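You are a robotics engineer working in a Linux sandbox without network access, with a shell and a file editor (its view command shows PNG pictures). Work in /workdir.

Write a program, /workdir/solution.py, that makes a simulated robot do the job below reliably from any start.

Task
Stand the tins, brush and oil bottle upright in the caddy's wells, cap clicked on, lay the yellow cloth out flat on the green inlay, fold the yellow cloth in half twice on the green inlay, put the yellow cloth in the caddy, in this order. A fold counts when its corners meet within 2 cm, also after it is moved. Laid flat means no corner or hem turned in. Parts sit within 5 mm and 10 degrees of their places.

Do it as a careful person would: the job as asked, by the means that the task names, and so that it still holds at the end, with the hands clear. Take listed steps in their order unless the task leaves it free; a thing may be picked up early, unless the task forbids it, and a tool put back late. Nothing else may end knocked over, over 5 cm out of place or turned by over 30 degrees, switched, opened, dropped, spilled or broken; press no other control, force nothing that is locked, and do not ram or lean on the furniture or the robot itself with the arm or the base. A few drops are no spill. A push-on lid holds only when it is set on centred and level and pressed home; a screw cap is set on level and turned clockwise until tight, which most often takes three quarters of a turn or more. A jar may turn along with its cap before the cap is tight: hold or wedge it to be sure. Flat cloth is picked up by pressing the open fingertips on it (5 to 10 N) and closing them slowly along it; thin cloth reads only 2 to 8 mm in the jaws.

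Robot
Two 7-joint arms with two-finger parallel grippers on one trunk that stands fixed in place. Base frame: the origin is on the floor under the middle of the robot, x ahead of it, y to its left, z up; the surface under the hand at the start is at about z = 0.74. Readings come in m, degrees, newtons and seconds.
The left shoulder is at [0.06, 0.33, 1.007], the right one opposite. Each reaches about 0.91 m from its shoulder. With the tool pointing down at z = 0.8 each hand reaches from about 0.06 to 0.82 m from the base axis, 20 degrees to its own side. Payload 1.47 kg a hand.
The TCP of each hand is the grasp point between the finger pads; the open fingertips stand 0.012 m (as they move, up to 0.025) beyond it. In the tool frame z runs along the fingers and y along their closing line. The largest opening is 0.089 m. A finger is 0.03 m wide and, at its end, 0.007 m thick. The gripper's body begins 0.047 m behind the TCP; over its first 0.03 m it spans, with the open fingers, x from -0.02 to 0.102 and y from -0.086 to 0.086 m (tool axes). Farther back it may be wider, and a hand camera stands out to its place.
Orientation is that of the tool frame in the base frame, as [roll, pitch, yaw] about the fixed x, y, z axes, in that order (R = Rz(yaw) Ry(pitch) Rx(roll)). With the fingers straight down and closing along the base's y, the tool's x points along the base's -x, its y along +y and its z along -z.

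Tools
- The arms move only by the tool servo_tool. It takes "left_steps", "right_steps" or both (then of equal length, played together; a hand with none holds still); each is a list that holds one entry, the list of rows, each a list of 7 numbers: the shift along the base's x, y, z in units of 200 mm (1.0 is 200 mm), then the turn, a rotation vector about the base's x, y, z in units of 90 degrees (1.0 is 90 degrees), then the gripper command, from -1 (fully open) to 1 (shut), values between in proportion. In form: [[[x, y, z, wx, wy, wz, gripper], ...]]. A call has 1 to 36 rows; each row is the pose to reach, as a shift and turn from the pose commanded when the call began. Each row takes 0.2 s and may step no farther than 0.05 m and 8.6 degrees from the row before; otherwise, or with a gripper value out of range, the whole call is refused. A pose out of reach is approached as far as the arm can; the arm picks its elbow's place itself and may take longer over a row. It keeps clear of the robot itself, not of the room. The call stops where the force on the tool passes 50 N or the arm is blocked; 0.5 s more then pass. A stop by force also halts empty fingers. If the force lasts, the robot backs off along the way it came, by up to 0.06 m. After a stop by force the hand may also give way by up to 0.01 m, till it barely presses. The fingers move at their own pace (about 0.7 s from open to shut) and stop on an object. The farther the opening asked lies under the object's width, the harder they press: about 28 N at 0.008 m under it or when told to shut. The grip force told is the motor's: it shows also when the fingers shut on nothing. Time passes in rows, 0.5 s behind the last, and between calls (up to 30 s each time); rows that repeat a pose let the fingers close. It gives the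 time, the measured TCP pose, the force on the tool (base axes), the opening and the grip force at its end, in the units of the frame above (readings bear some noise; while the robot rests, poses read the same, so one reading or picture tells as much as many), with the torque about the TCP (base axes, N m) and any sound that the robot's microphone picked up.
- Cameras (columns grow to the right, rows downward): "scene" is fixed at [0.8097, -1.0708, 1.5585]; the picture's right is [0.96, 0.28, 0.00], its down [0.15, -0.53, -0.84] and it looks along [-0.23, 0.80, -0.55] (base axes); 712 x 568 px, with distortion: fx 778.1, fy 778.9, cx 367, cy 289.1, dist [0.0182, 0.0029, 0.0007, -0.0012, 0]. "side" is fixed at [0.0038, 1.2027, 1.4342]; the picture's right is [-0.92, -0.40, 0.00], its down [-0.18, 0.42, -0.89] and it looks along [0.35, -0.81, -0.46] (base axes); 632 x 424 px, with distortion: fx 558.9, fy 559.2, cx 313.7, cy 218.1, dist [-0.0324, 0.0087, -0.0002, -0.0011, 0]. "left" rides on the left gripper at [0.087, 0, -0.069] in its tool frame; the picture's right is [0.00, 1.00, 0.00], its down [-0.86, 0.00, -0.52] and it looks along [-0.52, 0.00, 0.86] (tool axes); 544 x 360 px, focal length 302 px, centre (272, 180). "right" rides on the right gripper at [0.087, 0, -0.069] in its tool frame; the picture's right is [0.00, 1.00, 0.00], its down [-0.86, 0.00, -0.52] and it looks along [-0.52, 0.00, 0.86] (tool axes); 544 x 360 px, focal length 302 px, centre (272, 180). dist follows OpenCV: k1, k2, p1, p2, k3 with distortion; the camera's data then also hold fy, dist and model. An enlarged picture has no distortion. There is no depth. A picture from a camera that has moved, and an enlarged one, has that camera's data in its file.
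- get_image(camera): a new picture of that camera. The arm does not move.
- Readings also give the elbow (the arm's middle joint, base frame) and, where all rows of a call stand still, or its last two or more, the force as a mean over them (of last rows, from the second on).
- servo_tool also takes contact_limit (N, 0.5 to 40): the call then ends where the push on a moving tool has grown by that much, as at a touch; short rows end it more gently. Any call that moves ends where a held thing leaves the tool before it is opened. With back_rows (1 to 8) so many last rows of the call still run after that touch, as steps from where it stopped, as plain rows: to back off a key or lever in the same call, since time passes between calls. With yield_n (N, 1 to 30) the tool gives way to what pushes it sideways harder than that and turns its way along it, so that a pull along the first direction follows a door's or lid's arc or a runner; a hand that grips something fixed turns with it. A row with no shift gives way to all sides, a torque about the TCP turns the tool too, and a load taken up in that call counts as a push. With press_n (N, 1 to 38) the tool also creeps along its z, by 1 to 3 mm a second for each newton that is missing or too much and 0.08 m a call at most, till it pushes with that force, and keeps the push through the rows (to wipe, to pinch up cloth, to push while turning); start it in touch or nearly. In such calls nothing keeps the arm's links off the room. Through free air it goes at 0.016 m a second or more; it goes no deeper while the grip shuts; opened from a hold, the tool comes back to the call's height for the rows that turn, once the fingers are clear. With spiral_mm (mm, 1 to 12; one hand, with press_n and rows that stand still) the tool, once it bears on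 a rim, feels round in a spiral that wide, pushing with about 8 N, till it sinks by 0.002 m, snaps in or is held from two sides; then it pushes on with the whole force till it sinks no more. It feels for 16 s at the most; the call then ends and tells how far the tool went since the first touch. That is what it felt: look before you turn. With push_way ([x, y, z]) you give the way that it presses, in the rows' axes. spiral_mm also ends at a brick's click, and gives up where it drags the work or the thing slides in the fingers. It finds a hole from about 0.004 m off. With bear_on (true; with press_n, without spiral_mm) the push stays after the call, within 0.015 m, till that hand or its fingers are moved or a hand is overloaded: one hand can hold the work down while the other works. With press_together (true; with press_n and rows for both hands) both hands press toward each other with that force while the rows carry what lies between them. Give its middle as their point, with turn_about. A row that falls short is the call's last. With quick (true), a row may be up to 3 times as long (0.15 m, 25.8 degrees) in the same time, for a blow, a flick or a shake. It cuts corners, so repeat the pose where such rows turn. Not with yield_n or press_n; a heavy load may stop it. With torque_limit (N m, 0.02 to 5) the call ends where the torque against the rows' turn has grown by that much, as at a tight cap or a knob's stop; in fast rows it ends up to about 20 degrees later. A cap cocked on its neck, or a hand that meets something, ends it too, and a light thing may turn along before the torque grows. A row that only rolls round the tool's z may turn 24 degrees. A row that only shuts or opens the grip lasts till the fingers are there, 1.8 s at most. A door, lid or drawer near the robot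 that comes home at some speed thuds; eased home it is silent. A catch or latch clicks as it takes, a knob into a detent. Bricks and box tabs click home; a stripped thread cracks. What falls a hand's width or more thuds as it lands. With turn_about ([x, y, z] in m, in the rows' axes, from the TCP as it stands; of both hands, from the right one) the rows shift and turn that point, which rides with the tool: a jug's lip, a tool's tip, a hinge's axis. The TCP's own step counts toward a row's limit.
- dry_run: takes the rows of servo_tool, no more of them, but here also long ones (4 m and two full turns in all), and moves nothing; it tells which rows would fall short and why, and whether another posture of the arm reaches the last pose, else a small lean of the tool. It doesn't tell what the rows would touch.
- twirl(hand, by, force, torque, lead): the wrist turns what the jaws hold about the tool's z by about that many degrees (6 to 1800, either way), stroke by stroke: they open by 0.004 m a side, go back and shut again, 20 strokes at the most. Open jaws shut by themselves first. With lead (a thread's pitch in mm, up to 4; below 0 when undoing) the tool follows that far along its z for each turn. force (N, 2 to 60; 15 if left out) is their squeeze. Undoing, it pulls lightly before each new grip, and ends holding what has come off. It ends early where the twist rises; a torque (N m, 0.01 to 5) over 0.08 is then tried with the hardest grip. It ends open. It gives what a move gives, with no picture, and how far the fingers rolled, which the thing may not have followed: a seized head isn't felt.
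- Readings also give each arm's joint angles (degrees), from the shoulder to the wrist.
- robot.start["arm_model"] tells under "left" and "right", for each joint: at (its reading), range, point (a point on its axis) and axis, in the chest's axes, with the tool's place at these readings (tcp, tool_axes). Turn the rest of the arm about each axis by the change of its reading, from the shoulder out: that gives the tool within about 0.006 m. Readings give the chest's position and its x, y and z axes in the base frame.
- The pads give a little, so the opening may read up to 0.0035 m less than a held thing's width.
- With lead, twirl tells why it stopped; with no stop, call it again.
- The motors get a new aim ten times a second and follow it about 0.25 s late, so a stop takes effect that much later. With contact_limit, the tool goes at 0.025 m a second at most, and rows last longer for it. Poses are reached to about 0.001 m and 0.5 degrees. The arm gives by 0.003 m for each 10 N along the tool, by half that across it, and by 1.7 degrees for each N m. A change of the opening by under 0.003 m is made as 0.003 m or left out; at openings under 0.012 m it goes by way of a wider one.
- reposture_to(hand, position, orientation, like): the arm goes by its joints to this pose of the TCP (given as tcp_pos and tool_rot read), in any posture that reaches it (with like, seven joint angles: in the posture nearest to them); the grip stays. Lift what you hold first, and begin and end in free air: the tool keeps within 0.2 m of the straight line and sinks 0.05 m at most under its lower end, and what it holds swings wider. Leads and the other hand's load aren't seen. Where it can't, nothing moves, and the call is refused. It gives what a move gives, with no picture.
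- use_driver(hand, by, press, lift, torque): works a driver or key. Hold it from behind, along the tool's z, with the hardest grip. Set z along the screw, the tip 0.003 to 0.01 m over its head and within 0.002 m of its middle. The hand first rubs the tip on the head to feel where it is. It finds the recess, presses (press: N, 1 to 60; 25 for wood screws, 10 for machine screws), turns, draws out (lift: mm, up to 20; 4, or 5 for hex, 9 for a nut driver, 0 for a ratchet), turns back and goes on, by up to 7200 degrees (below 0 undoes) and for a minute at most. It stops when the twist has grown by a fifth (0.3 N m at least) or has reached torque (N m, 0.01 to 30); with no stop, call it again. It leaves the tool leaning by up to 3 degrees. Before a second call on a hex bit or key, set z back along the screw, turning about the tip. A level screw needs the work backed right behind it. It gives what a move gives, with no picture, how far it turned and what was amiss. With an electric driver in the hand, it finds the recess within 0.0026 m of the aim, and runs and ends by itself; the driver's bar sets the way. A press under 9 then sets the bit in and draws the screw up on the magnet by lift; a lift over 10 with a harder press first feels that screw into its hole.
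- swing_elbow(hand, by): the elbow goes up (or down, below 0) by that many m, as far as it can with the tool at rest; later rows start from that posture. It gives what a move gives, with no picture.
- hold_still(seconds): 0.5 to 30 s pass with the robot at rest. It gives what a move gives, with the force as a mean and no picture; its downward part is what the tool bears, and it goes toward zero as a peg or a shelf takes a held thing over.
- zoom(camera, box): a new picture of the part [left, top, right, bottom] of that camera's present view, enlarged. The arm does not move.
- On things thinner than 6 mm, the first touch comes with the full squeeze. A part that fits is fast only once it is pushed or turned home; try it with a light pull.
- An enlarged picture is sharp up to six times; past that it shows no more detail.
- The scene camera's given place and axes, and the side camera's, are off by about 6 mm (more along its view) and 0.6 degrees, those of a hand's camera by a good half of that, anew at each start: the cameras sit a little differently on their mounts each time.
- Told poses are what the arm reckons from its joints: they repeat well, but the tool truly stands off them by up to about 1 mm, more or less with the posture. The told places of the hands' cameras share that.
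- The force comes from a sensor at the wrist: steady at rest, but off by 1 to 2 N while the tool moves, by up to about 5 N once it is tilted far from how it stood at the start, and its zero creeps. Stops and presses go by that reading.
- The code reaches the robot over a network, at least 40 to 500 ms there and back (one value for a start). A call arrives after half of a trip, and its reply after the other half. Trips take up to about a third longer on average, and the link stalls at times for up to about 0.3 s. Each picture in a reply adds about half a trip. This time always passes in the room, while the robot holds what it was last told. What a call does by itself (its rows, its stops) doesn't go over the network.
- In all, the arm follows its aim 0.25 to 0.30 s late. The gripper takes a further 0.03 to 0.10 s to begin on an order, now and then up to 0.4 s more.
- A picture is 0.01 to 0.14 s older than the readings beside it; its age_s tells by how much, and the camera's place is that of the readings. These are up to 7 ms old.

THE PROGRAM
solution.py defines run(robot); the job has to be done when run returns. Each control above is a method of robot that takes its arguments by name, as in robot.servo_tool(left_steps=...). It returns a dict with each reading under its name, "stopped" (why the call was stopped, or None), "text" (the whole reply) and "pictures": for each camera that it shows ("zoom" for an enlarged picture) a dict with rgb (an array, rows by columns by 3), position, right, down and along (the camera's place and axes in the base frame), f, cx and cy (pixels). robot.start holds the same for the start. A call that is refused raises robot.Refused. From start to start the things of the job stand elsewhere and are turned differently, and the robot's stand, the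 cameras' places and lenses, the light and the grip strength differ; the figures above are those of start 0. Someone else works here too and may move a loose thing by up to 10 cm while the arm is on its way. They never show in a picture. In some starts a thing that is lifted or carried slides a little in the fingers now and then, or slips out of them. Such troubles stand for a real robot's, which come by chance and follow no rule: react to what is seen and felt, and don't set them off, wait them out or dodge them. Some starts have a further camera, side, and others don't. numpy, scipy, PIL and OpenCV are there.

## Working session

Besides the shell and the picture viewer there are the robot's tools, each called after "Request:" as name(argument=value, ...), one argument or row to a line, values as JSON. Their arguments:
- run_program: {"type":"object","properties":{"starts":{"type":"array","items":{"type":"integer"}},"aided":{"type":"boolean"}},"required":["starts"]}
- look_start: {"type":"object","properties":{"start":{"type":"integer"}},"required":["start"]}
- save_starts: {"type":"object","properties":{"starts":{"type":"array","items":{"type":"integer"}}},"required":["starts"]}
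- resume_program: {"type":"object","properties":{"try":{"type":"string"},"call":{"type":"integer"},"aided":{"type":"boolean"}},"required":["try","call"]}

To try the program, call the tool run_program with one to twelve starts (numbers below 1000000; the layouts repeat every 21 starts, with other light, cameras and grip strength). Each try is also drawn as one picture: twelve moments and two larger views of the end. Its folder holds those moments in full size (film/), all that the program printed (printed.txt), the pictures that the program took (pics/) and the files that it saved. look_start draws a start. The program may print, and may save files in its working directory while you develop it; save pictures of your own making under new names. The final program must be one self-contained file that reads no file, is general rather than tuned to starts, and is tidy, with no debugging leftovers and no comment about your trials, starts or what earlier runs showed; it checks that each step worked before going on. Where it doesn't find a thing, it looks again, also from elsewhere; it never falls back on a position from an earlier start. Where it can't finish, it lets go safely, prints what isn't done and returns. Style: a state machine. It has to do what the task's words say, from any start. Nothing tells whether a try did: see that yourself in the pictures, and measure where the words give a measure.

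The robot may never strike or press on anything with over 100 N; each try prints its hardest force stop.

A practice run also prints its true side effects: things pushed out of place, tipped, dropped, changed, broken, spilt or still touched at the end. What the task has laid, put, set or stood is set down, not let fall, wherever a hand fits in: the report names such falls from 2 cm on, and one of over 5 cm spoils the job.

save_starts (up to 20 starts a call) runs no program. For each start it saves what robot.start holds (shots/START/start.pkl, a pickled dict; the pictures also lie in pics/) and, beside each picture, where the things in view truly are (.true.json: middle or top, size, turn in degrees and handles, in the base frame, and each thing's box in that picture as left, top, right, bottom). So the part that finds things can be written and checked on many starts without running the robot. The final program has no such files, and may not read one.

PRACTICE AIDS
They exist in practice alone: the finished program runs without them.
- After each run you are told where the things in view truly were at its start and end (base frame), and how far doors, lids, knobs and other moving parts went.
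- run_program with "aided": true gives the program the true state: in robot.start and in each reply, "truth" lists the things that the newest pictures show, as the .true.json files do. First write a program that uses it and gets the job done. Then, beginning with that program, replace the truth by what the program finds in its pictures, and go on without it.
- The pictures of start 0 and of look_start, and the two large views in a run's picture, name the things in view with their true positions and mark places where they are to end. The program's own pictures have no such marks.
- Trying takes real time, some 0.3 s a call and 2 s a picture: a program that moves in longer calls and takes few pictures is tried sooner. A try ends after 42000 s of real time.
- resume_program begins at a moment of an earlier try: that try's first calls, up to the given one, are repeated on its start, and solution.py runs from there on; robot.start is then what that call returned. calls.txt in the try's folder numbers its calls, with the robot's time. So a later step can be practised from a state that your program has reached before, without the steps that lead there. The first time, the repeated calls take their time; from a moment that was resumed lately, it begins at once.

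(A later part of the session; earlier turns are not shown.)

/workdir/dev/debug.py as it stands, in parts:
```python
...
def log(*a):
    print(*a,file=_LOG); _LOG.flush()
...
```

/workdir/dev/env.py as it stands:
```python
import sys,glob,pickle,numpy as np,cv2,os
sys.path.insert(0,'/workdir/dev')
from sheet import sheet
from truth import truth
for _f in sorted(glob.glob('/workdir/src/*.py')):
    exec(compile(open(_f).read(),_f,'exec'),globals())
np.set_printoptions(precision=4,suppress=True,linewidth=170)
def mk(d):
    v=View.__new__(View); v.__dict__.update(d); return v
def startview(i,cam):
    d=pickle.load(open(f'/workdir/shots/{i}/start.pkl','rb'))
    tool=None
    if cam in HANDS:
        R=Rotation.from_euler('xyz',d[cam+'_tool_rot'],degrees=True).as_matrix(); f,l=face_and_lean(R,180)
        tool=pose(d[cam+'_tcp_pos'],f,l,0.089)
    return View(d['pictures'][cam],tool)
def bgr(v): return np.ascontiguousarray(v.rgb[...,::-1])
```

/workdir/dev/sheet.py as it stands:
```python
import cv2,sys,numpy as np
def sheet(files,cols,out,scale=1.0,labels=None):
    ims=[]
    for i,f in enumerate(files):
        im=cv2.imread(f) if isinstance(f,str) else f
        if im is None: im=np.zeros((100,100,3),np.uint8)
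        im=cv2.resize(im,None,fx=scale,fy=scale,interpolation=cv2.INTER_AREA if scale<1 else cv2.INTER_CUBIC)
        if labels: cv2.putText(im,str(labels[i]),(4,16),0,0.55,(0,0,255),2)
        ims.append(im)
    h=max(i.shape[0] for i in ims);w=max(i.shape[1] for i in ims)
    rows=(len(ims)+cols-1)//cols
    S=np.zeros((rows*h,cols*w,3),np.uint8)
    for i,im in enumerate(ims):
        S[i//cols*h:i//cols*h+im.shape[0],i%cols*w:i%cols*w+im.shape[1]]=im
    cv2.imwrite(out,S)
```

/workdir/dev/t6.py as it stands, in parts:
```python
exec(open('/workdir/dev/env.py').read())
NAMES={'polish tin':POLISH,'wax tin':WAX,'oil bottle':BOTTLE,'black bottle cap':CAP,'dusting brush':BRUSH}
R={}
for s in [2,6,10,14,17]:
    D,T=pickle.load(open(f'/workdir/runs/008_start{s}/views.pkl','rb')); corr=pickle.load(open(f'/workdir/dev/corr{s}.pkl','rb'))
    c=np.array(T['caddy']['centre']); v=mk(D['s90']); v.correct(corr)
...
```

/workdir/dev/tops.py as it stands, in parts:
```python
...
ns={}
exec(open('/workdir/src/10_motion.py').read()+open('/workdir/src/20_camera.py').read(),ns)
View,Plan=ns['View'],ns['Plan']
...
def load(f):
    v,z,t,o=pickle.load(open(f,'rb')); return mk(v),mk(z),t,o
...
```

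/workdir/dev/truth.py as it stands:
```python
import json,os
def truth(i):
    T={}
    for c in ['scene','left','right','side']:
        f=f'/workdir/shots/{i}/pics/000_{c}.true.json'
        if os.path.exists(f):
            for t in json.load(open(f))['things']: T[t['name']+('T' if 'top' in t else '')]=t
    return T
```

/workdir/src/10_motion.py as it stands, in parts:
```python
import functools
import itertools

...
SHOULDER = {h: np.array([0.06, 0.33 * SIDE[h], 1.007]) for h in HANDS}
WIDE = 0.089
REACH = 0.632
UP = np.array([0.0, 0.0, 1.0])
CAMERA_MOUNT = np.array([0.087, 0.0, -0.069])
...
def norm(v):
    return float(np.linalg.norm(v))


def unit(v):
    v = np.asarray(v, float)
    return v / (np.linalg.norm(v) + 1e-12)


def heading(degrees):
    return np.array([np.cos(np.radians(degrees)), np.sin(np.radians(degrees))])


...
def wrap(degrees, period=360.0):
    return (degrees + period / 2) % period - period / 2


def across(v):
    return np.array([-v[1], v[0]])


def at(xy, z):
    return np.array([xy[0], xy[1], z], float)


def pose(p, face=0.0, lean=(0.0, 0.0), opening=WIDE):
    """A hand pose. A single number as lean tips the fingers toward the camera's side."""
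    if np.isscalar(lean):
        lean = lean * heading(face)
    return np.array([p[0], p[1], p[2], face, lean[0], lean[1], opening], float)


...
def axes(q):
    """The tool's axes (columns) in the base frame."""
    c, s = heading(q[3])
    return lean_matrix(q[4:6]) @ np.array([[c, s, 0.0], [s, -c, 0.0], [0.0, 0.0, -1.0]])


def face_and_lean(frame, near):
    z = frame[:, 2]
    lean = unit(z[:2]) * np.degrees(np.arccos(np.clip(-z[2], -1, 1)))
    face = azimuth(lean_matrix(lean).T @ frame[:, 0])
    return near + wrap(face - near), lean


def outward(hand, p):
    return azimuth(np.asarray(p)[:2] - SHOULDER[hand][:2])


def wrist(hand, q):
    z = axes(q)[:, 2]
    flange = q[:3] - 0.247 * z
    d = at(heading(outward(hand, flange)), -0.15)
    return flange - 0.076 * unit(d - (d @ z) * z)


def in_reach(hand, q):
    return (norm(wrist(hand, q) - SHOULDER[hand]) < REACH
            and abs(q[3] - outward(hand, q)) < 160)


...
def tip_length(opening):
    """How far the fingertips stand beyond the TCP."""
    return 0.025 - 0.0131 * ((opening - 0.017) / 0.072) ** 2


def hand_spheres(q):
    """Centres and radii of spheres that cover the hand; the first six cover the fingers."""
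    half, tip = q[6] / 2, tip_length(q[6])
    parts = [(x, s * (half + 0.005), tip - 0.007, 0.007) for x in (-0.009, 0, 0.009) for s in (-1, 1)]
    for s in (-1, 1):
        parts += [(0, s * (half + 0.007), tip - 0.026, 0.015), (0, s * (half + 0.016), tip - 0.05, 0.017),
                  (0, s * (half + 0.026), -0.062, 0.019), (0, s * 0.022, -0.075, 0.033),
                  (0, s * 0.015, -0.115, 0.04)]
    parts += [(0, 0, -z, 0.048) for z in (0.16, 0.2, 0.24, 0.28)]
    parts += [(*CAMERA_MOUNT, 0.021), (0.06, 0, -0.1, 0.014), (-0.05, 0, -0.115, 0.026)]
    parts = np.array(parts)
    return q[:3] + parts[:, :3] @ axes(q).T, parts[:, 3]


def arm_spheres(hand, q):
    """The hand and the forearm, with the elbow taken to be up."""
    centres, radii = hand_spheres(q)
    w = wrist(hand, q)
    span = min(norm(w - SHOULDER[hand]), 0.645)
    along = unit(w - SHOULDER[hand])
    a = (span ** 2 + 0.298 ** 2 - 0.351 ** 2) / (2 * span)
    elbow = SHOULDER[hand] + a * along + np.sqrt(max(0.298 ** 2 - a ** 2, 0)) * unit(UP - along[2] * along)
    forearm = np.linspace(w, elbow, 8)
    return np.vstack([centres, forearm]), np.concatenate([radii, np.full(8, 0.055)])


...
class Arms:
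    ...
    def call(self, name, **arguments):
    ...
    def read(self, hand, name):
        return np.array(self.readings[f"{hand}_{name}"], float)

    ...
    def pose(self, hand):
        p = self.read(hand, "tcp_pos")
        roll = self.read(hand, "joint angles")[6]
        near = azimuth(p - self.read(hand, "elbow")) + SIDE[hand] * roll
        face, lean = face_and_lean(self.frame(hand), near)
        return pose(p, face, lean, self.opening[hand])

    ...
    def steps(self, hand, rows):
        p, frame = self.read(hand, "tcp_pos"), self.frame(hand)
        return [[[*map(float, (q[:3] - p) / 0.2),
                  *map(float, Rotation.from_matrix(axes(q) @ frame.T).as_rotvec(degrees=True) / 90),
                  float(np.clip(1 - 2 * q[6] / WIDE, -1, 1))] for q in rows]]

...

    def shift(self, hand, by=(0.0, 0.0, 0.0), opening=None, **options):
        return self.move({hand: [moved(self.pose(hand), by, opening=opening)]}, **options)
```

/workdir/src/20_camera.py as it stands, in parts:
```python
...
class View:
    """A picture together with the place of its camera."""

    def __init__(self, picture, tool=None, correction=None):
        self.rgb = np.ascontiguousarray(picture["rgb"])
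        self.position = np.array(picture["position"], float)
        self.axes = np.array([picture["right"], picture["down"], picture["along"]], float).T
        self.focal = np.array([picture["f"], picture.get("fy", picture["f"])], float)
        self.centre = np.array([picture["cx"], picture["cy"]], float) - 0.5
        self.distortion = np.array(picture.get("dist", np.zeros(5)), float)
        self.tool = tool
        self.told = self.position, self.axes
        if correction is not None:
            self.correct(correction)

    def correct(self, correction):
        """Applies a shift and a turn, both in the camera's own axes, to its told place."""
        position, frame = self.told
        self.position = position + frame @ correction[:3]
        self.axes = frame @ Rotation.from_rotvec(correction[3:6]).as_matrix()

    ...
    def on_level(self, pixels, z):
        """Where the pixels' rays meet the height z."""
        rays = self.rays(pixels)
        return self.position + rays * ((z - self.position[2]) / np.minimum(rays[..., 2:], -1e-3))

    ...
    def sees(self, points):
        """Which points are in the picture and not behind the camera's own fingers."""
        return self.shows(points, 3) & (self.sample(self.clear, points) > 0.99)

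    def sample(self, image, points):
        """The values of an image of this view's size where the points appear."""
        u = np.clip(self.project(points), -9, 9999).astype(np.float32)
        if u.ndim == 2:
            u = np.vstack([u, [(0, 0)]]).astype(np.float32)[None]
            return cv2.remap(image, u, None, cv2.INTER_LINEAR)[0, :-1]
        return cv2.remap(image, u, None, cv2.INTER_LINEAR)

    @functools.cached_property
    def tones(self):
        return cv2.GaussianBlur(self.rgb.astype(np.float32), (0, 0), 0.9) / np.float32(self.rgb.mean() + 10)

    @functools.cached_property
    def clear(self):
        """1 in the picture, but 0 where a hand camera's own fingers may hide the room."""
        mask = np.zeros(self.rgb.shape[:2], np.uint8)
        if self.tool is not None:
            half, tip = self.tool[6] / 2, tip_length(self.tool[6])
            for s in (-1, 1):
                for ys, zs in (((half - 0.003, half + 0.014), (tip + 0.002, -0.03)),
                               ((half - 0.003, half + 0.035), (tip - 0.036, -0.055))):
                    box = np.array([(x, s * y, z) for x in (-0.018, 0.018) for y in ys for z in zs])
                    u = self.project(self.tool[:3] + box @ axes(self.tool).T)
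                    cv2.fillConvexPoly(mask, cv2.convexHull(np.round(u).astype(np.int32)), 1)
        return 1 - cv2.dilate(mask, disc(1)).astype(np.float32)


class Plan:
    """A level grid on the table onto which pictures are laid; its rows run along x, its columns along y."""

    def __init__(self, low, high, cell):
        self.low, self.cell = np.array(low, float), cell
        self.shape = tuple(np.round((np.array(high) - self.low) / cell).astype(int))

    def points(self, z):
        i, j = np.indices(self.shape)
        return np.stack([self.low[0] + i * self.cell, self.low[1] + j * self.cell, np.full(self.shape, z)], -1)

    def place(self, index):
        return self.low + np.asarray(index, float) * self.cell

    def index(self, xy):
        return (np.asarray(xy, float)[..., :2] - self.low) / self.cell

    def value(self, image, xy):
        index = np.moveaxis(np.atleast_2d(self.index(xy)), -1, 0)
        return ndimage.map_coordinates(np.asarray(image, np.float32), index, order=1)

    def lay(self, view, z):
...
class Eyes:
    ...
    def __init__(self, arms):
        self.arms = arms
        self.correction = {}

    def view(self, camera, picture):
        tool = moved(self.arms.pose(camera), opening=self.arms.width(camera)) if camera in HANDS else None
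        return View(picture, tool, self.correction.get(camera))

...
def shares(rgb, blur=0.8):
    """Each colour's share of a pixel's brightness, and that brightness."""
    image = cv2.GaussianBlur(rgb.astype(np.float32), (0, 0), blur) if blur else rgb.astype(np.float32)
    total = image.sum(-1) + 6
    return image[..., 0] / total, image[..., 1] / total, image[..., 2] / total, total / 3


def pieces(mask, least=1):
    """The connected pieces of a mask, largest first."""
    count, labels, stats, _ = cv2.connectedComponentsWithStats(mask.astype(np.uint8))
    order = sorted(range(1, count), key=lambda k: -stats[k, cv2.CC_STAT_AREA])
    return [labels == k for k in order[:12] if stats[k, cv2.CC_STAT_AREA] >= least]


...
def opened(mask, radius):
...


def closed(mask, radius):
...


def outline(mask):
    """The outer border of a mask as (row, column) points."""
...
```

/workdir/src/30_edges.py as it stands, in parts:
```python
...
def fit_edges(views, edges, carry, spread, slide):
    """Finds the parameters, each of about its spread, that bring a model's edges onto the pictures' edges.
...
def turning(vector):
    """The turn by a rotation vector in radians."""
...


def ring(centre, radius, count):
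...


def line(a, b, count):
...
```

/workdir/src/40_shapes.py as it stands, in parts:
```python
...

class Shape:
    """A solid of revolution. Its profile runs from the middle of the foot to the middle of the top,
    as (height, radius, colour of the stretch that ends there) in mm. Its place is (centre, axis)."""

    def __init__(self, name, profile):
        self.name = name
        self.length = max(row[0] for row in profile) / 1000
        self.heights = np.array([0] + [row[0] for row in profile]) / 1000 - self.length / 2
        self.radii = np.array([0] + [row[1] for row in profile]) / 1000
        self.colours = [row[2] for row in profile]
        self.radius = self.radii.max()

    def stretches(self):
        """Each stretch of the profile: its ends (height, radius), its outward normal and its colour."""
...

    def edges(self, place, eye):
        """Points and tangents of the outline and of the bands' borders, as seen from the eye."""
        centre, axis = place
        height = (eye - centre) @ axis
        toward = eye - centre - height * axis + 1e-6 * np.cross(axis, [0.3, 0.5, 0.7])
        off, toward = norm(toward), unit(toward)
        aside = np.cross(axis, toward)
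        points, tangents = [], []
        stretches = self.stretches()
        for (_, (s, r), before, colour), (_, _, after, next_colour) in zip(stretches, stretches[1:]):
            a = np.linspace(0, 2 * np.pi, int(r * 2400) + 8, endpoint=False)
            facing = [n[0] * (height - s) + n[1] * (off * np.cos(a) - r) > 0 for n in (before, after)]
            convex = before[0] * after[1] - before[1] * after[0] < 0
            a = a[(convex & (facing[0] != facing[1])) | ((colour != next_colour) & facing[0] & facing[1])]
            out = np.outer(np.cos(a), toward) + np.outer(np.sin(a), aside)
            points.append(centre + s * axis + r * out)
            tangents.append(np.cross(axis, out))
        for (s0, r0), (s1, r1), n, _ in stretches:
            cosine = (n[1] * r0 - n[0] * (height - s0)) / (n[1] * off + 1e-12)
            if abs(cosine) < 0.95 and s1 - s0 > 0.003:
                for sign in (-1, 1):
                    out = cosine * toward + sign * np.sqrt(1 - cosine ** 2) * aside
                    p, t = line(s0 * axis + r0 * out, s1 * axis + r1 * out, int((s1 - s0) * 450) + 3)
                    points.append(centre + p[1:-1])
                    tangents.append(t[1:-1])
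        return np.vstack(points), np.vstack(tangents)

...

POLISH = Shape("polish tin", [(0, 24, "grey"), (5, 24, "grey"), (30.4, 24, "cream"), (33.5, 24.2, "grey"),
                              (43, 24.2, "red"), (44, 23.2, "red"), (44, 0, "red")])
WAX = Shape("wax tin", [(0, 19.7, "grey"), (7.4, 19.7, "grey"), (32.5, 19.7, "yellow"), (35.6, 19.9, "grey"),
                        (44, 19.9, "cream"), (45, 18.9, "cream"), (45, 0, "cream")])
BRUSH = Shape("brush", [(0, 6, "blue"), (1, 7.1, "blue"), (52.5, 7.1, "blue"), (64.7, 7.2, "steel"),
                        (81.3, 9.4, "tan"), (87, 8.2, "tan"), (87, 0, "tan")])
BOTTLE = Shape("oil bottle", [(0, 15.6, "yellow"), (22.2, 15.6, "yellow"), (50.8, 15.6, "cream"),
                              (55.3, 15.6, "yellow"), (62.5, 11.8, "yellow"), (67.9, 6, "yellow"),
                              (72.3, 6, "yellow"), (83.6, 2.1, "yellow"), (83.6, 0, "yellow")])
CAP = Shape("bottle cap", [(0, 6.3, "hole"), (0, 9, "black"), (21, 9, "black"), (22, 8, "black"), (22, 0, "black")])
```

```bash
cd /workdir; python3 - <<'EOF'
p='/workdir/src/20_camera.py'; s=open(p).read()
s=s.replace('''    def __init__(self, picture, tool=None, correction=None):
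        self.rgb = np.ascontiguousarray(picture["rgb"])
''','''    def __init__(self, picture, tool=None, correction=None, grey=None):
        self.rgb = np.ascontiguousarray(picture["rgb"])
        self.grey = usual_grey(self.rgb) if grey is None else grey
''')
s=s.replace('''    @functools.cached_property
    def clear(self):''','''    @functools.cached_property
    def colours(self):
        """How far each pixel is of each named colour (0 to 1), with the table's colour taken as grey."""
        r, g, b, light = shares(self.rgb * (100 / self.grey))
        light = light / 100
        plain = ramp(np.abs(r - g), 0.07, 0.04) * ramp(np.abs(r - b - 0.02), 0.1, 0.06)
        maps = {"red": ramp(r - g, 0.15, 0.25),
                "yellow": ramp(r - b, 0.1, 0.2) * ramp(r - g, 0.22, 0.16) * ramp(r - g, -0.02, 0.03),
                "cream": plain * ramp(light + 8 * (r - b), 1.45, 1.95),
                "black": plain * ramp(light, 0.8, 0.55),
                "blue": ramp(b - r, 0.12, 0.2) * ramp(b - g, 0.05, 0.11),
                "teal": ramp(b - r, 0.06, 0.11) * ramp(g - r, 0.04, 0.08) * ramp(b - g, 0.08, 0.05),
                "green": ramp(g - r, 0.03, 0.08) * ramp(g - b, 0.015, 0.045)}
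        return {name: (image * self.clear).astype(np.float32) for name, image in maps.items()}

    @functools.cached_property
    def clear(self):''')
s=s.replace('''        self.correction = {}

''','''        self.correction = {}
        self.grey = {}

''').replace("return View(picture, tool, self.correction.get(camera))","return View(picture, tool, self.correction.get(camera), self.grey.get(camera))")
s=s.replace('''def pieces(mask''','''def ramp(x, low, high):
    return np.clip((x - low) / (high - low), 0, 1)


def usual_grey(rgb):
    """The middle colour of a picture's paler, nearly colourless pixels."""
    r, g, b, light = shares(rgb)
    tint = np.abs(r - g) + np.abs(b - g) + (light < np.percentile(light, 30))
    return np.maximum(np.median(rgb[tint <= np.percentile(tint, 25)], axis=0), 1.0)


def pieces(mask''')
open(p,'w').write(s)

p='/workdir/src/40_shapes.py'; s=open(p).read()
s=s.replace('''    def __init__(self, name, profile):
        self.name = name
''','''    def __init__(self, name, profile, hold):
        self.name = name
        self.hold = hold
''')
s=s.replace('''    def edges(self, place, eye):''','''    @functools.cached_property
    def skin(self):
        """Points of the surface in the shape's own axes, with their normals, areas and colours."""
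        out = ring((0, 0, 0), 1, 14)[0]
        rows = []
        for a, b, n, colour in self.stretches():
            count = int(np.ceil(norm(b - a) / 0.007))
            for s, r in np.linspace(a, b, 2 * count + 1)[1::2]:
                rows += [(s * UP + r * o, n[0] * UP + n[1] * o, r * norm(b - a) / count, colour) for o in out]
        return [np.array(column) for column in zip(*rows)]

    def likeness(self, view, centres, axis):
        """How well the picture's colours suit the shape at each centre: 1 is all of it and nothing round it."""
        points, normals, areas, colours = self.skin
        frame = frame_about(axis)
        facing = normals @ frame.T @ unit(view.position - centres.mean(0))
        beside = points + 0.004 * normals
        rim = ((np.abs(facing) < 0.3)
               & ((np.linalg.norm(beside[:, :2], axis=1) > self.radius) | (np.abs(beside[:, 2]) > self.length / 2)))
        known = np.isin(colours, list(view.colours))
        score = np.zeros(len(centres))
        for offsets, weights, sign in ((points, areas * np.maximum(facing - 0.2, 0), 1), (beside, areas * rim, -0.8)):
            total = (weights * known).sum() + 0.3 * (weights * ~known).sum() + 1e-12
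            for colour in set(colours[known & (weights > 0)]):
                chosen = (colours == colour) & (weights > 0)
                values = view.sample(view.colours[colour], centres[:, None] + offsets[chosen] @ frame.T)
                score += sign * values @ weights[chosen] / total
        return score

    def half_height(self, axis):
        return self.length / 2 if abs(axis[2]) > 0.7 else self.radius

    def distance(self, place, points):
        """From each point to the cylinder round the shape."""
        along = (points - place[0]) @ place[1]
        off = np.linalg.norm(points - place[0] - along[..., None] * place[1], axis=-1)
        return beyond(np.stack([np.abs(along) - self.length / 2, off - self.radius], -1))

    def rims(self, place):
        """Points round the shape's widest cylinder."""
        points = np.vstack([ring(s * self.length * UP, self.radius, 12)[0] for s in (-0.5, -0.17, 0.17, 0.5)])
        return place[0] + points @ frame_about(place[1]).T

    def edges(self, place, eye):''')
s=s.replace('''class Shape:''','''def frame_about(axis):
    first = unit(np.cross(axis, [0.3, 0.5, 0.7]))
    return np.stack([first, np.cross(axis, first), axis], 1)


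def beyond(excess):
    """The signed distance to a box, from how far a point lies beyond each pair of its faces."""
    return np.linalg.norm(np.maximum(excess, 0), axis=-1) + np.minimum(excess.max(-1), 0)


class Shape:''')
s=s.replace('''    as (height, radius, colour of the stretch that ends there) in mm. Its place is (centre, axis)."""''','''    as (height, radius, colour of the stretch that ends there) in mm. Its place is (centre, axis).
    hold gives its width in the jaws and the heights where they take it: from the top, aslant, across."""''')
s=s[:s.index('POLISH = ')]+'''POLISH = Shape("polish tin", [(0, 24, "grey"), (5, 24, "grey"), (30.4, 24, "cream"), (33.5, 24.2, "grey"),
                              (43, 24.2, "red"), (44, 23.2, "red"), (44, 0, "red")], Hold(0.047, 0.027, 0.032, 0.022))
WAX = Shape("wax tin", [(0, 19.7, "grey"), (7.4, 19.7, "grey"), (32.5, 19.7, "yellow"), (35.6, 19.9, "grey"),
                        (44, 19.9, "cream"), (45, 18.9, "cream"), (45, 0, "cream")], Hold(0.039, 0.027, 0.032, 0.022))
BRUSH = Shape("brush", [(0, 6, "blue"), (1, 7.1, "blue"), (52.5, 7.1, "blue"), (64.7, 7.2, "steel"),
                        (81.3, 9.4, "tan"), (87, 8.2, "tan"), (87, 0, "tan")], Hold(0.014, 0.05, 0.051, 0.034))
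BOTTLE = Shape("oil bottle", [(0, 15.6, "yellow"), (22.2, 15.6, "yellow"), (50.8, 15.6, "cream"),
                              (55.3, 15.6, "yellow"), (62.5, 11.8, "yellow"), (67.9, 6, "yellow"), (72.3, 6, "yellow"),
                              (83.6, 2.1, "yellow"), (83.6, 0, "yellow")], Hold(0.03, 0.031, 0.042, 0.03))
CAP = Shape("bottle cap", [(0, 6.3, "hole"), (0, 9, "black"), (21, 9, "black"), (22, 8, "black"), (22, 0, "black")],
            Hold(0.018, 0.008, 0.014, 0.011))
PARTS = (POLISH, WAX, BRUSH, BOTTLE, CAP)
'''
s=s.replace('''def frame_about(axis):''','''Hold = collections.namedtuple("Hold", "width top aslant across")


def frame_about(axis):''',1)
open(p,'w').write(s)

p='/workdir/src/10_motion.py'; s=open(p).read()
s=s.replace("import functools\n","import collections\nimport functools\n")
a=s.index('def hand_spheres(q):'); b=s.index('def arm_spheres')
s=s[:a]+'''@functools.lru_cache(maxsize=256)
def hand_model(opening):
    """Spheres (x, y, z, radius in the tool's axes) that trace the fingers and cover the rest of the hand."""
    half, tip = opening / 2, tip_length(opening)
    parts = []
    for s in (-1, 1):
        for back, thick in ((0, 0.007), (0.011, 0.01), (0.023, 0.013), (0.036, 0.016)):
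            parts += [(x, s * (half + y), tip - back, 0) for x in (-PAD, -PAD / 2, 0, PAD / 2, PAD) for y in (0, thick)]
        parts += [(0, s * (half + 0.016), tip - 0.05, 0.016), (0, s * (half + 0.026), -0.062, 0.019),
                  (0, s * 0.022, -0.077, 0.03), (0, s * 0.015, -0.115, 0.04)]
    parts += [(0, 0, -z, 0.048) for z in (0.16, 0.2, 0.24, 0.28)]
    parts += [(*CAMERA_MOUNT, 0.02), (0.06, 0, -0.1, 0.014), (-0.053, 0, -0.112, 0.03)]
    return np.array(parts)


def hand_spheres(q):
    model = hand_model(round(q[6], 3))
    return q[:3] + model[:, :3] @ axes(q).T, model[:, 3]


def lowest(q):
    centres, radii = hand_spheres(q)
    return (centres[:, 2] - radii).min()


def strain(hand, q):
    """How awkward a pose is for the arm; infinite if it is out of reach."""
    if not in_reach(hand, q):
        return np.inf
    span = norm(wrist(hand, q) - SHOULDER[hand])
    back = -q[4:6] @ heading(outward(hand, q))
    return (max(0, span - 0.57) * 15 + max(0, 0.33 - span) * 15 + max(0, back) / 25
            + max(0, abs(q[3] - outward(hand, q)) - 120) / 40)


def pose_of(hand, p, frame, opening):
    face, lean = face_and_lean(frame, outward(hand, p))
    return pose(p, face, lean, opening)


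'''+s[b:]
s=s.replace("WIDE = 0.089\n","WIDE = 0.089\nPAD = 0.0147\n")
s=s.replace('''    def shift(self, hand''','''    def can_follow(self, hand, way):
        """Whether the robot's own check finds all of the way in reach."""
        for coarse in (1, 1.5, 2, 3):
            rows = self.rows({hand: way}, 0.1 * coarse, 25 * coarse)[hand]
            if len(rows) <= 36:
                break
        return "every row is in reach" in self.call("dry_run", **{hand + "_steps": self.steps(hand, rows)})["text"]

    def shift(self, hand''')
open(p,'w').write(s)
EOF
cat > src/50_room.py <<'EOF'


# ----------------------------------------------------------------------------
# The caddy, and where everything stands
# ----------------------------------------------------------------------------

class Caddy:
    """Its own axes start in the middle of its top: x runs along the wells, y from them across the tray."""

    HALF = np.array([0.125, 0.1325])
    HEIGHT, DEPTH, WALL = 0.026, 0.021, 0.005
    TRAY_EDGE, WELL_ROW = -0.0625, -0.0975
    WELLS = {POLISH: (-0.089, 0.0255), WAX: (-0.02, 0.021), BOTTLE: (0.042, 0.0169), BRUSH: (0.098, 0.0079)}

    def __init__(self, top, yaw):
        self.top, self.yaw = np.array(top, float), yaw
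        self.frame = turning(np.radians(yaw) * UP)

    def point(self, x, y, z=0.0):
        return self.top + self.frame @ [x, y, z]

    def local(self, points):
        return (points - self.top) @ self.frame

    def well(self, shape):
        """The middle of the floor of the shape's well."""
        return self.point(self.WELLS[shape][0], self.WELL_ROW, -self.DEPTH)

    def tray(self, x=0.0, y=0.0):
        return self.point(x, (self.TRAY_EDGE + self.HALF[1] - self.WALL) / 2 + y, -self.DEPTH)

    def over_tray(self, points):
        x, y, _ = np.moveaxis(self.local(points), -1, 0)
        return (np.abs(x) < self.HALF[0] - self.WALL) & (y > self.TRAY_EDGE) & (y < self.HALF[1] - self.WALL)

    def distance(self, points):
        (a, b), w, p = self.HALF, self.WALL, self.local(points)
        boxes = np.array([(-a, -b, 0, a, self.TRAY_EDGE), (-a, -b, 0, w - a, b), (a - w, -b, 0, a, b),
                          (-a, b - w, 0, a, b), (-a, -b, -self.DEPTH, a, b)])
        p = p[..., None, :]
        excess = np.concatenate([np.maximum(boxes[:, :2] - p[..., :2], p[..., :2] - boxes[:, 3:]),
                                 p[..., 2:] - boxes[:, 2:3]], -1)
        return beyond(excess).min(-1)

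    def edges(self, filled=()):
        a, b = self.HALF
        found = [ring((x, self.WELL_ROW, 0), r, 36) for shape, (x, r) in self.WELLS.items() if shape not in filled]
        found += [line((s * a, 0.006 - b, 0), (s * a, b - 0.006, 0), 30) for s in (-1, 1)]
        found += [line((0.01 - a, y, 0), (a - 0.01, y, 0), 30) for y in (-b, self.TRAY_EDGE, b)]
        return np.vstack([f[0] for f in found]), np.vstack([f[1] for f in found])

    def fit(self, views, slide, filled=(), calibrate=False):
        """The caddy that suits the pictures' edges, how well, and (to calibrate) the camera's mounting error."""
        points, tangents = self.edges(filled)

        def carry(x, view, p):
            if calibrate:
                view.correct(x[4:])
            return self.top + x[:3] + p @ (turning(x[3] * UP) @ self.frame).T

        spread = [slide, slide, 0.008, 0.05, 0.003, 0.003, 0.006, 0.006, 0.006, 0.006] if calibrate \
            else [slide, slide, 0.0002, 4 * slide]
        x, share = fit_edges(views, lambda *_: (points, tangents @ self.frame.T), carry, spread, slide)
        return Caddy(self.top + x[:3], self.yaw + np.degrees(x[3])), share, x[4:]

    @classmethod
    def find(cls, view, table, filled=()):
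        """The caddy, if the picture shows most of it."""
        plan = Plan((0.15, -0.85), (1.15, 0.45), 0.003)
        teal = view.sample(view.colours["teal"], plan.points(table + cls.HEIGHT)) > 0.5
        for piece in pieces(opened(closed(teal, 3), 2), 1000)[:2]:
            middle, size, angle = cv2.minAreaRect(outline(piece).astype(np.float32))
            if np.abs(np.sort(size) * plan.cell - 2 * cls.HALF).max() < 0.03:
                top = at(plan.place(middle), table + cls.HEIGHT)
                fits = [cls(top, wrap(angle + 90 * k)).fit([view], 0.012, filled) for k in range(4)]
                caddy, share, _ = max(fits, key=lambda fit: fit[1])
                if share > 0.45:
                    return caddy
        return None


class Room:
    """What is known of the table: its height, the caddy and the places of the parts."""

    def __init__(self):
        self.table = 0.74
        self.caddy = None
        self.places = {}

    def clearance(self, centres, radii=0.0, without=()):
        """From spheres to the nearest thing, leaving out the parts named."""
        distances = [centres[..., 2] - self.table, self.caddy.distance(centres)]
        distances += [shape.distance(place, centres) for shape, place in self.places.items() if shape not in without]
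        return float((np.min(distances, axis=0) - radii).min())

    def resting(self, shape, xy, axis):
        """The centres that the shape has when it rests over the points xy."""
        centres = np.concatenate([xy, np.full((len(xy), 1), self.table)], 1)
        caddy = self.caddy
        inside = (np.abs(caddy.local(centres)[:, :2]) < caddy.HALF).all(1)
        sunk = caddy.over_tray(centres)
        for owner, (_, radius) in caddy.WELLS.items():
            if abs(axis[2]) > 0.7 and radius > shape.hold.width / 2:
                sunk |= np.linalg.norm(xy - caddy.well(owner)[:2], axis=1) < radius - shape.radius + 0.005
        centres[:, 2] += inside * caddy.HEIGHT - sunk * caddy.DEPTH + shape.half_height(axis)
        return centres

    def seeds(self, shape, views):
        """Patches of the shape's colours and of about its size: (view, pixel, height along the shape)."""
        points, _, areas, colours = shape.skin
        for view, colour in itertools.product(views, sorted(set(colours) & set(views[0].colours))):
            _, _, stats, middles = cv2.connectedComponentsWithStats((view.colours[colour] > 0.5).astype(np.uint8))
            band = colours == colour
            spots = view.on_level(middles, self.table + 0.02)
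            size = stats[:, cv2.CC_STAT_AREA] * (np.linalg.norm(spots - view.position, axis=1) / view.focal[0]) ** 2
            ratio = np.abs(np.log(size / (0.12 * areas[band].sum()) + 1e-9))
            near = (np.abs(spots[:, :2] - [0.62, -0.1]) < [0.42, 0.6]).all(1)
            for k in [k for k in np.argsort(ratio) if ratio[k] < 1.7 and near[k]][:5]:
                yield view, middles[k], np.average(points[band, 2], weights=areas[band])

    def search(self, shape, views):
        """Places where the shape may rest, by the pictures' colours: [(likeness, place)], best first."""
        ways = [UP, -UP] + [at(heading(a), 0) for a in range(0, 180 if shape is CAP else 360, 15)]
        grid = np.stack(np.meshgrid(*[np.linspace(-1, 1, 7)] * 2), -1).reshape(-1, 2)

        def best_near(xy, axis, span):
            centres = self.resting(shape, xy + span * grid, axis)
            seeing = [view for view in views if view.sees(centres).mean() > 0.7]
            scores = sum((shape.likeness(view, centres, axis) for view in seeing), np.zeros(len(grid)))
            return scores.max() / (len(seeing) + 0.3 * (len(views) > 1) + 1e-9), (centres[np.argmax(scores)], axis)

        found = []
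        for (view, pixel, height), axis in itertools.product(self.seeds(shape, views), ways):
            spot = view.on_level(pixel, self.table + shape.half_height(axis) + height * axis[2]) - height * axis
            if not any(axis is way and norm(spot[:2] - centre[:2]) < 0.007 for _, (centre, way) in found):
                found.append(best_near(spot[:2], axis, 0.01))
        found = [best_near(centre[:2], axis, 0.003) for _, (centre, axis) in sorted(found, key=lambda f: -f[0])[:12]]
        return sorted(found, key=lambda f: -f[0])
EOF
cat > dev/t7.py <<'EOF'
exec(open('/workdir/dev/env.py').read())
import time
NAMES={'polish tin':POLISH,'wax tin':WAX,'oil bottle':BOTTLE,'black bottle cap':CAP,'dusting brush':BRUSH}
for s in [2,6,10,14,17]:
    D,T=pickle.load(open(f'/workdir/runs/008_start{s}/views.pkl','rb')); corr=pickle.load(open(f'/workdir/dev/corr{s}.pkl','rb'))
    def V(k,grey=None):
        v=mk(D[k]); v.grey=usual_grey(v.rgb) if grey is None else grey
        if grey is not None: v.correct(corr)
        return v
    t=time.time(); v=V('s90'); c=Caddy.find(v,0.74); print(s,v.grey,c.top,c.yaw,T['caddy']['centre'],time.time()-t)
    P=np.array([c.point(dx,dy,-0.026) for dx in np.arange(-0.25,0.2,0.01) for dy in np.arange(-0.17,0.13,0.01) if abs(dx)>0.135 or dy<-0.14]); P=P[v.sees(P)]
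    grey=np.median(v.sample(v.rgb,P),0)
    R=Room(); R.caddy=c
    for n,S in NAMES.items():
      for views in ([V('s90',grey),V('s0',grey)],[V(n+'_top',grey)]):
        t=time.time(); F=R.search(S,views); c0=np.array(T[n]['centre'])
        wrong=[f for f in F if norm(f[1][0]-c0)>0.02]
        print('  ',n[:6],f'{F[0][0]:.2f}',np.round((F[0][1][0]-c0)*1000),np.round(F[0][1][1],2),T[n]['yaw'] if T[n]['tilt'] else '',f'wrong {wrong[0][0]:.2f} {wrong[0][1][0]}' if wrong else '',f'{time.time()-t:.1f}s')
EOF
python3 dev/t7.py
```

```text
2 [123. 118. 120.] [ 0.6946 -0.2781  0.766 ] -0.08547539457526954 [0.698, -0.27, 0.753] 0.17497920989990234
   polish 0.84 [-1.  0.  0.] [0. 0. 1.]  wrong 0.51 [ 0.5201 -0.3371  0.7642] 0.5s
   polish 0.98 [-1. -0.  0.] [0. 0. 1.]  wrong 0.32 [ 0.5196 -0.3388  0.7642] 0.1s
   wax ti 0.84 [-2.  0.  0.] [0. 0. 1.]  wrong 0.50 [ 0.4719 -0.4043  0.7599] 0.6s
   wax ti 0.98 [-1. -0.  0.] [0. 0. 1.]  wrong 0.61 [ 0.4636 -0.4056  0.7599] 0.1s
   oil bo 0.66 [-2. -1. -0.] [0. 0. 1.]  wrong 0.32 [ 0.5192 -0.344   0.7556] 0.6s
   oil bo 0.90 [-1. -0. -0.] [0. 0. 1.]  wrong 0.41 [ 0.525  -0.3351  0.7556] 0.1s
   black  0.59 [-3.  0.  0.] [-0.97  0.26  0.  ] -21.0  0.1s
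   black  0.62 [ 4. -4.  0.] [0.87 0.5  0.  ] -21.0  0.0s
   dustin 0.68 [-2. -0.  1.] [1. 0. 0.] -3.0 wrong 0.68 [ 0.4912 -0.0931  0.7494] 0.1s
   dustin 0.81 [-2.  2. 35.] [-0. -0. -1.] -3.0 wrong 0.81 [ 0.5242 -0.0906  0.7835] 0.1s
6 [134. 131. 130.] [ 0.6477 -0.3207  0.766 ] 0.3496658235735325 [0.648, -0.32, 0.753] 0.13218021392822266
   polish 0.84 [1. 1. 0.] [0. 0. 1.]  wrong 0.49 [ 0.4694 -0.4504  0.7642] 0.3s
   polish 0.99 [ 0. -0.  0.] [0. 0. 1.]  wrong 0.29 [ 0.3618 -0.1669  0.7642] 0.1s
   wax ti 0.81 [1. 2. 0.] [0. 0. 1.]  wrong 0.49 [ 0.4468 -0.3578  0.7599] 0.4s
   wax ti 0.97 [1. 1. 0.] [0. 0. 1.]  wrong 0.61 [ 0.4429 -0.3423  0.7599] 0.1s
   oil bo 0.68 [ 1.  1. -0.] [0. 0. 1.]  wrong 0.44 [ 0.5878 -0.0778  0.7818] 0.6s
   oil bo 0.92 [ 0.  0. -0.] [0. 0. 1.]  wrong 0.41 [ 0.4744 -0.4452  0.7556] 0.2s
   black  0.68 [3. 0. 0.] [-0.97  0.26  0.  ] -175.0  0.2s
   black  0.88 [1. 1. 0.] [0.26 0.97 0.  ] -175.0 wrong 0.76 [ 0.4555 -0.3194  0.749 ] 0.1s
   dustin 0.64 [-0. -1.  1.] [0.97 0.26 0.  ] 16.0 wrong 0.64 [ 0.5312 -0.0953  0.7494] 0.1s
   dustin 0.80 [ 0. -0.  1.] [0.97 0.26 0.  ] 16.0 wrong 0.79 [ 0.532  -0.095   0.7494] 0.1s
10 [101.  99. 102.] [ 0.5515 -0.3174  0.766 ] 0.1081286054046552 [0.548, -0.32, 0.753] 0.15021610260009766
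   polish 0.82 [-0.  2.  0.] [0. 0. 1.]  wrong 0.46 [ 0.3497 -0.3692  0.7642] 0.3s
   polish 0.98 [-1.  1.  0.] [0. 0. 1.]  wrong 0.60 [ 0.3551 -0.3753  0.7642] 0.1s
   wax ti 0.74 [2. 2. 0.] [0. 0. 1.]  wrong 0.49 [ 0.2956 -0.246   0.7599] 0.4s
   wax ti 0.99 [0. 1. 0.] [0. 0. 1.]  wrong 0.54 [ 0.2957 -0.2397  0.7599] 0.2s
   oil bo 0.58 [ 9.  2. -0.] [-0. -0. -1.]  wrong 0.33 [ 0.3494 -0.3671  0.7556] 0.6s
   oil bo 0.87 [ 0.  1. -0.] [0. 0. 1.]  wrong 0.41 [ 0.3537 -0.3735  0.7556] 0.2s
   black  0.14 [ 78. 170.   2.] [0. 0. 1.] 115.0 wrong 0.14 [ 0.3912 -0.2702  0.751 ] 0.1s
   black  0.98 [ 1. -1.  0.] [-0.5   0.87  0.  ] 115.0  0.1s
   dustin 0.67 [-29. -18.   1.] [-0.87 -0.5   0.  ] 34.0 wrong 0.67 [ 0.3665 -0.0863  0.7494] 0.1s
   dustin 0.80 [0. 1. 1.] [0.87 0.5  0.  ] 34.0 wrong 0.79 [ 0.3651 -0.0857  0.7494] 0.1s
14 [80. 81. 82.] [ 0.598 -0.271  0.766] -0.006332808336563912 [0.598, -0.271, 0.753] 0.15524601936340332
   polish 0.83 [-1. -1.  0.] [0. 0. 1.]  wrong 0.51 [ 0.3947 -0.3546  0.7642] 0.4s
   polish 0.99 [-0. -1.  0.] [0. 0. 1.]  wrong 0.22 [ 0.2403 -0.1826  0.7642] 0.1s
   wax ti 0.84 [0. 0. 0.] [0. 0. 1.]  wrong 0.50 [ 0.4065 -0.4184  0.7599] 0.5s
   wax ti 0.99 [-0. -0.  0.] [0. 0. 1.]  wrong 0.64 [ 0.4112 -0.4175  0.7599] 0.2s
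   oil bo 0.68 [ 0. -0. -0.] [0. 0. 1.]  wrong 0.33 [ 0.3963 -0.3561  0.7556] 0.6s
   oil bo 0.94 [-1.  1. -0.] [0. 0. 1.]  wrong 0.41 [ 0.3934 -0.3486  0.7556] 0.1s
   black  0.72 [ 1. -6.  0.] [1. 0. 0.] -164.0  0.1s
   black  0.81 [ 2. -6.  2.] [0. 0. 1.] -164.0  0.0s
   dustin 0.63 [-1. -1.  1.] [ 0.97 -0.26  0.  ] -14.0 wrong 0.61 [0.369  0.0102 0.7494] 0.1s
   dustin 0.82 [ 1. -1.  1.] [ 0.97 -0.26  0.  ] -14.0 wrong 0.81 [0.3688 0.0119 0.7494] 0.0s
17 [118. 119. 116.] [ 0.5499 -0.2698  0.766 ] 0.15876368618602352 [0.548, -0.27, 0.753] 0.09389185905456543
   polish 0.80 [-3. -1.  0.] [0. 0. 1.]  wrong 0.45 [ 0.3419 -0.3799  0.7642] 0.3s
   polish 0.99 [-1. -1.  0.] [0. 0. 1.]  wrong 0.50 [ 0.2332 -0.0706  0.7642] 0.1s
   wax ti 0.73 [-1. -1.  0.] [0. 0. 1.]  wrong 0.46 [ 0.3772 -0.1968  0.7599] 0.4s
   wax ti 0.99 [-1. -0.  0.] [0. 0. 1.]  wrong 0.43 [ 0.2386 -0.3932  0.7625] 0.0s
   oil bo 0.66 [-2. -0. -0.] [0. 0. 1.]  wrong 0.33 [ 0.3412 -0.3822  0.7556] 0.4s
   oil bo 0.94 [-1. -0. -0.] [0. 0. 1.]  wrong 0.37 [ 0.6211 -0.0709  0.7556] 0.1s
   black  0.83 [-2. -2.  0.] [0. 1. 0.] -89.0  0.1s
   black  0.98 [-1. -3.  0.] [0. 1. 0.] -89.0  0.0s
   dustin 0.65 [-34. -19.   1.] [-0.87 -0.5   0.  ] 27.0 wrong 0.65 [ 0.3665 -0.0807  0.7494] 0.1s
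   dustin 0.80 [-2.  0.  1.] [0.87 0.5  0.  ] 27.0 wrong 0.80 [ 0.3953 -0.0626  0.7835] 0.0s
```

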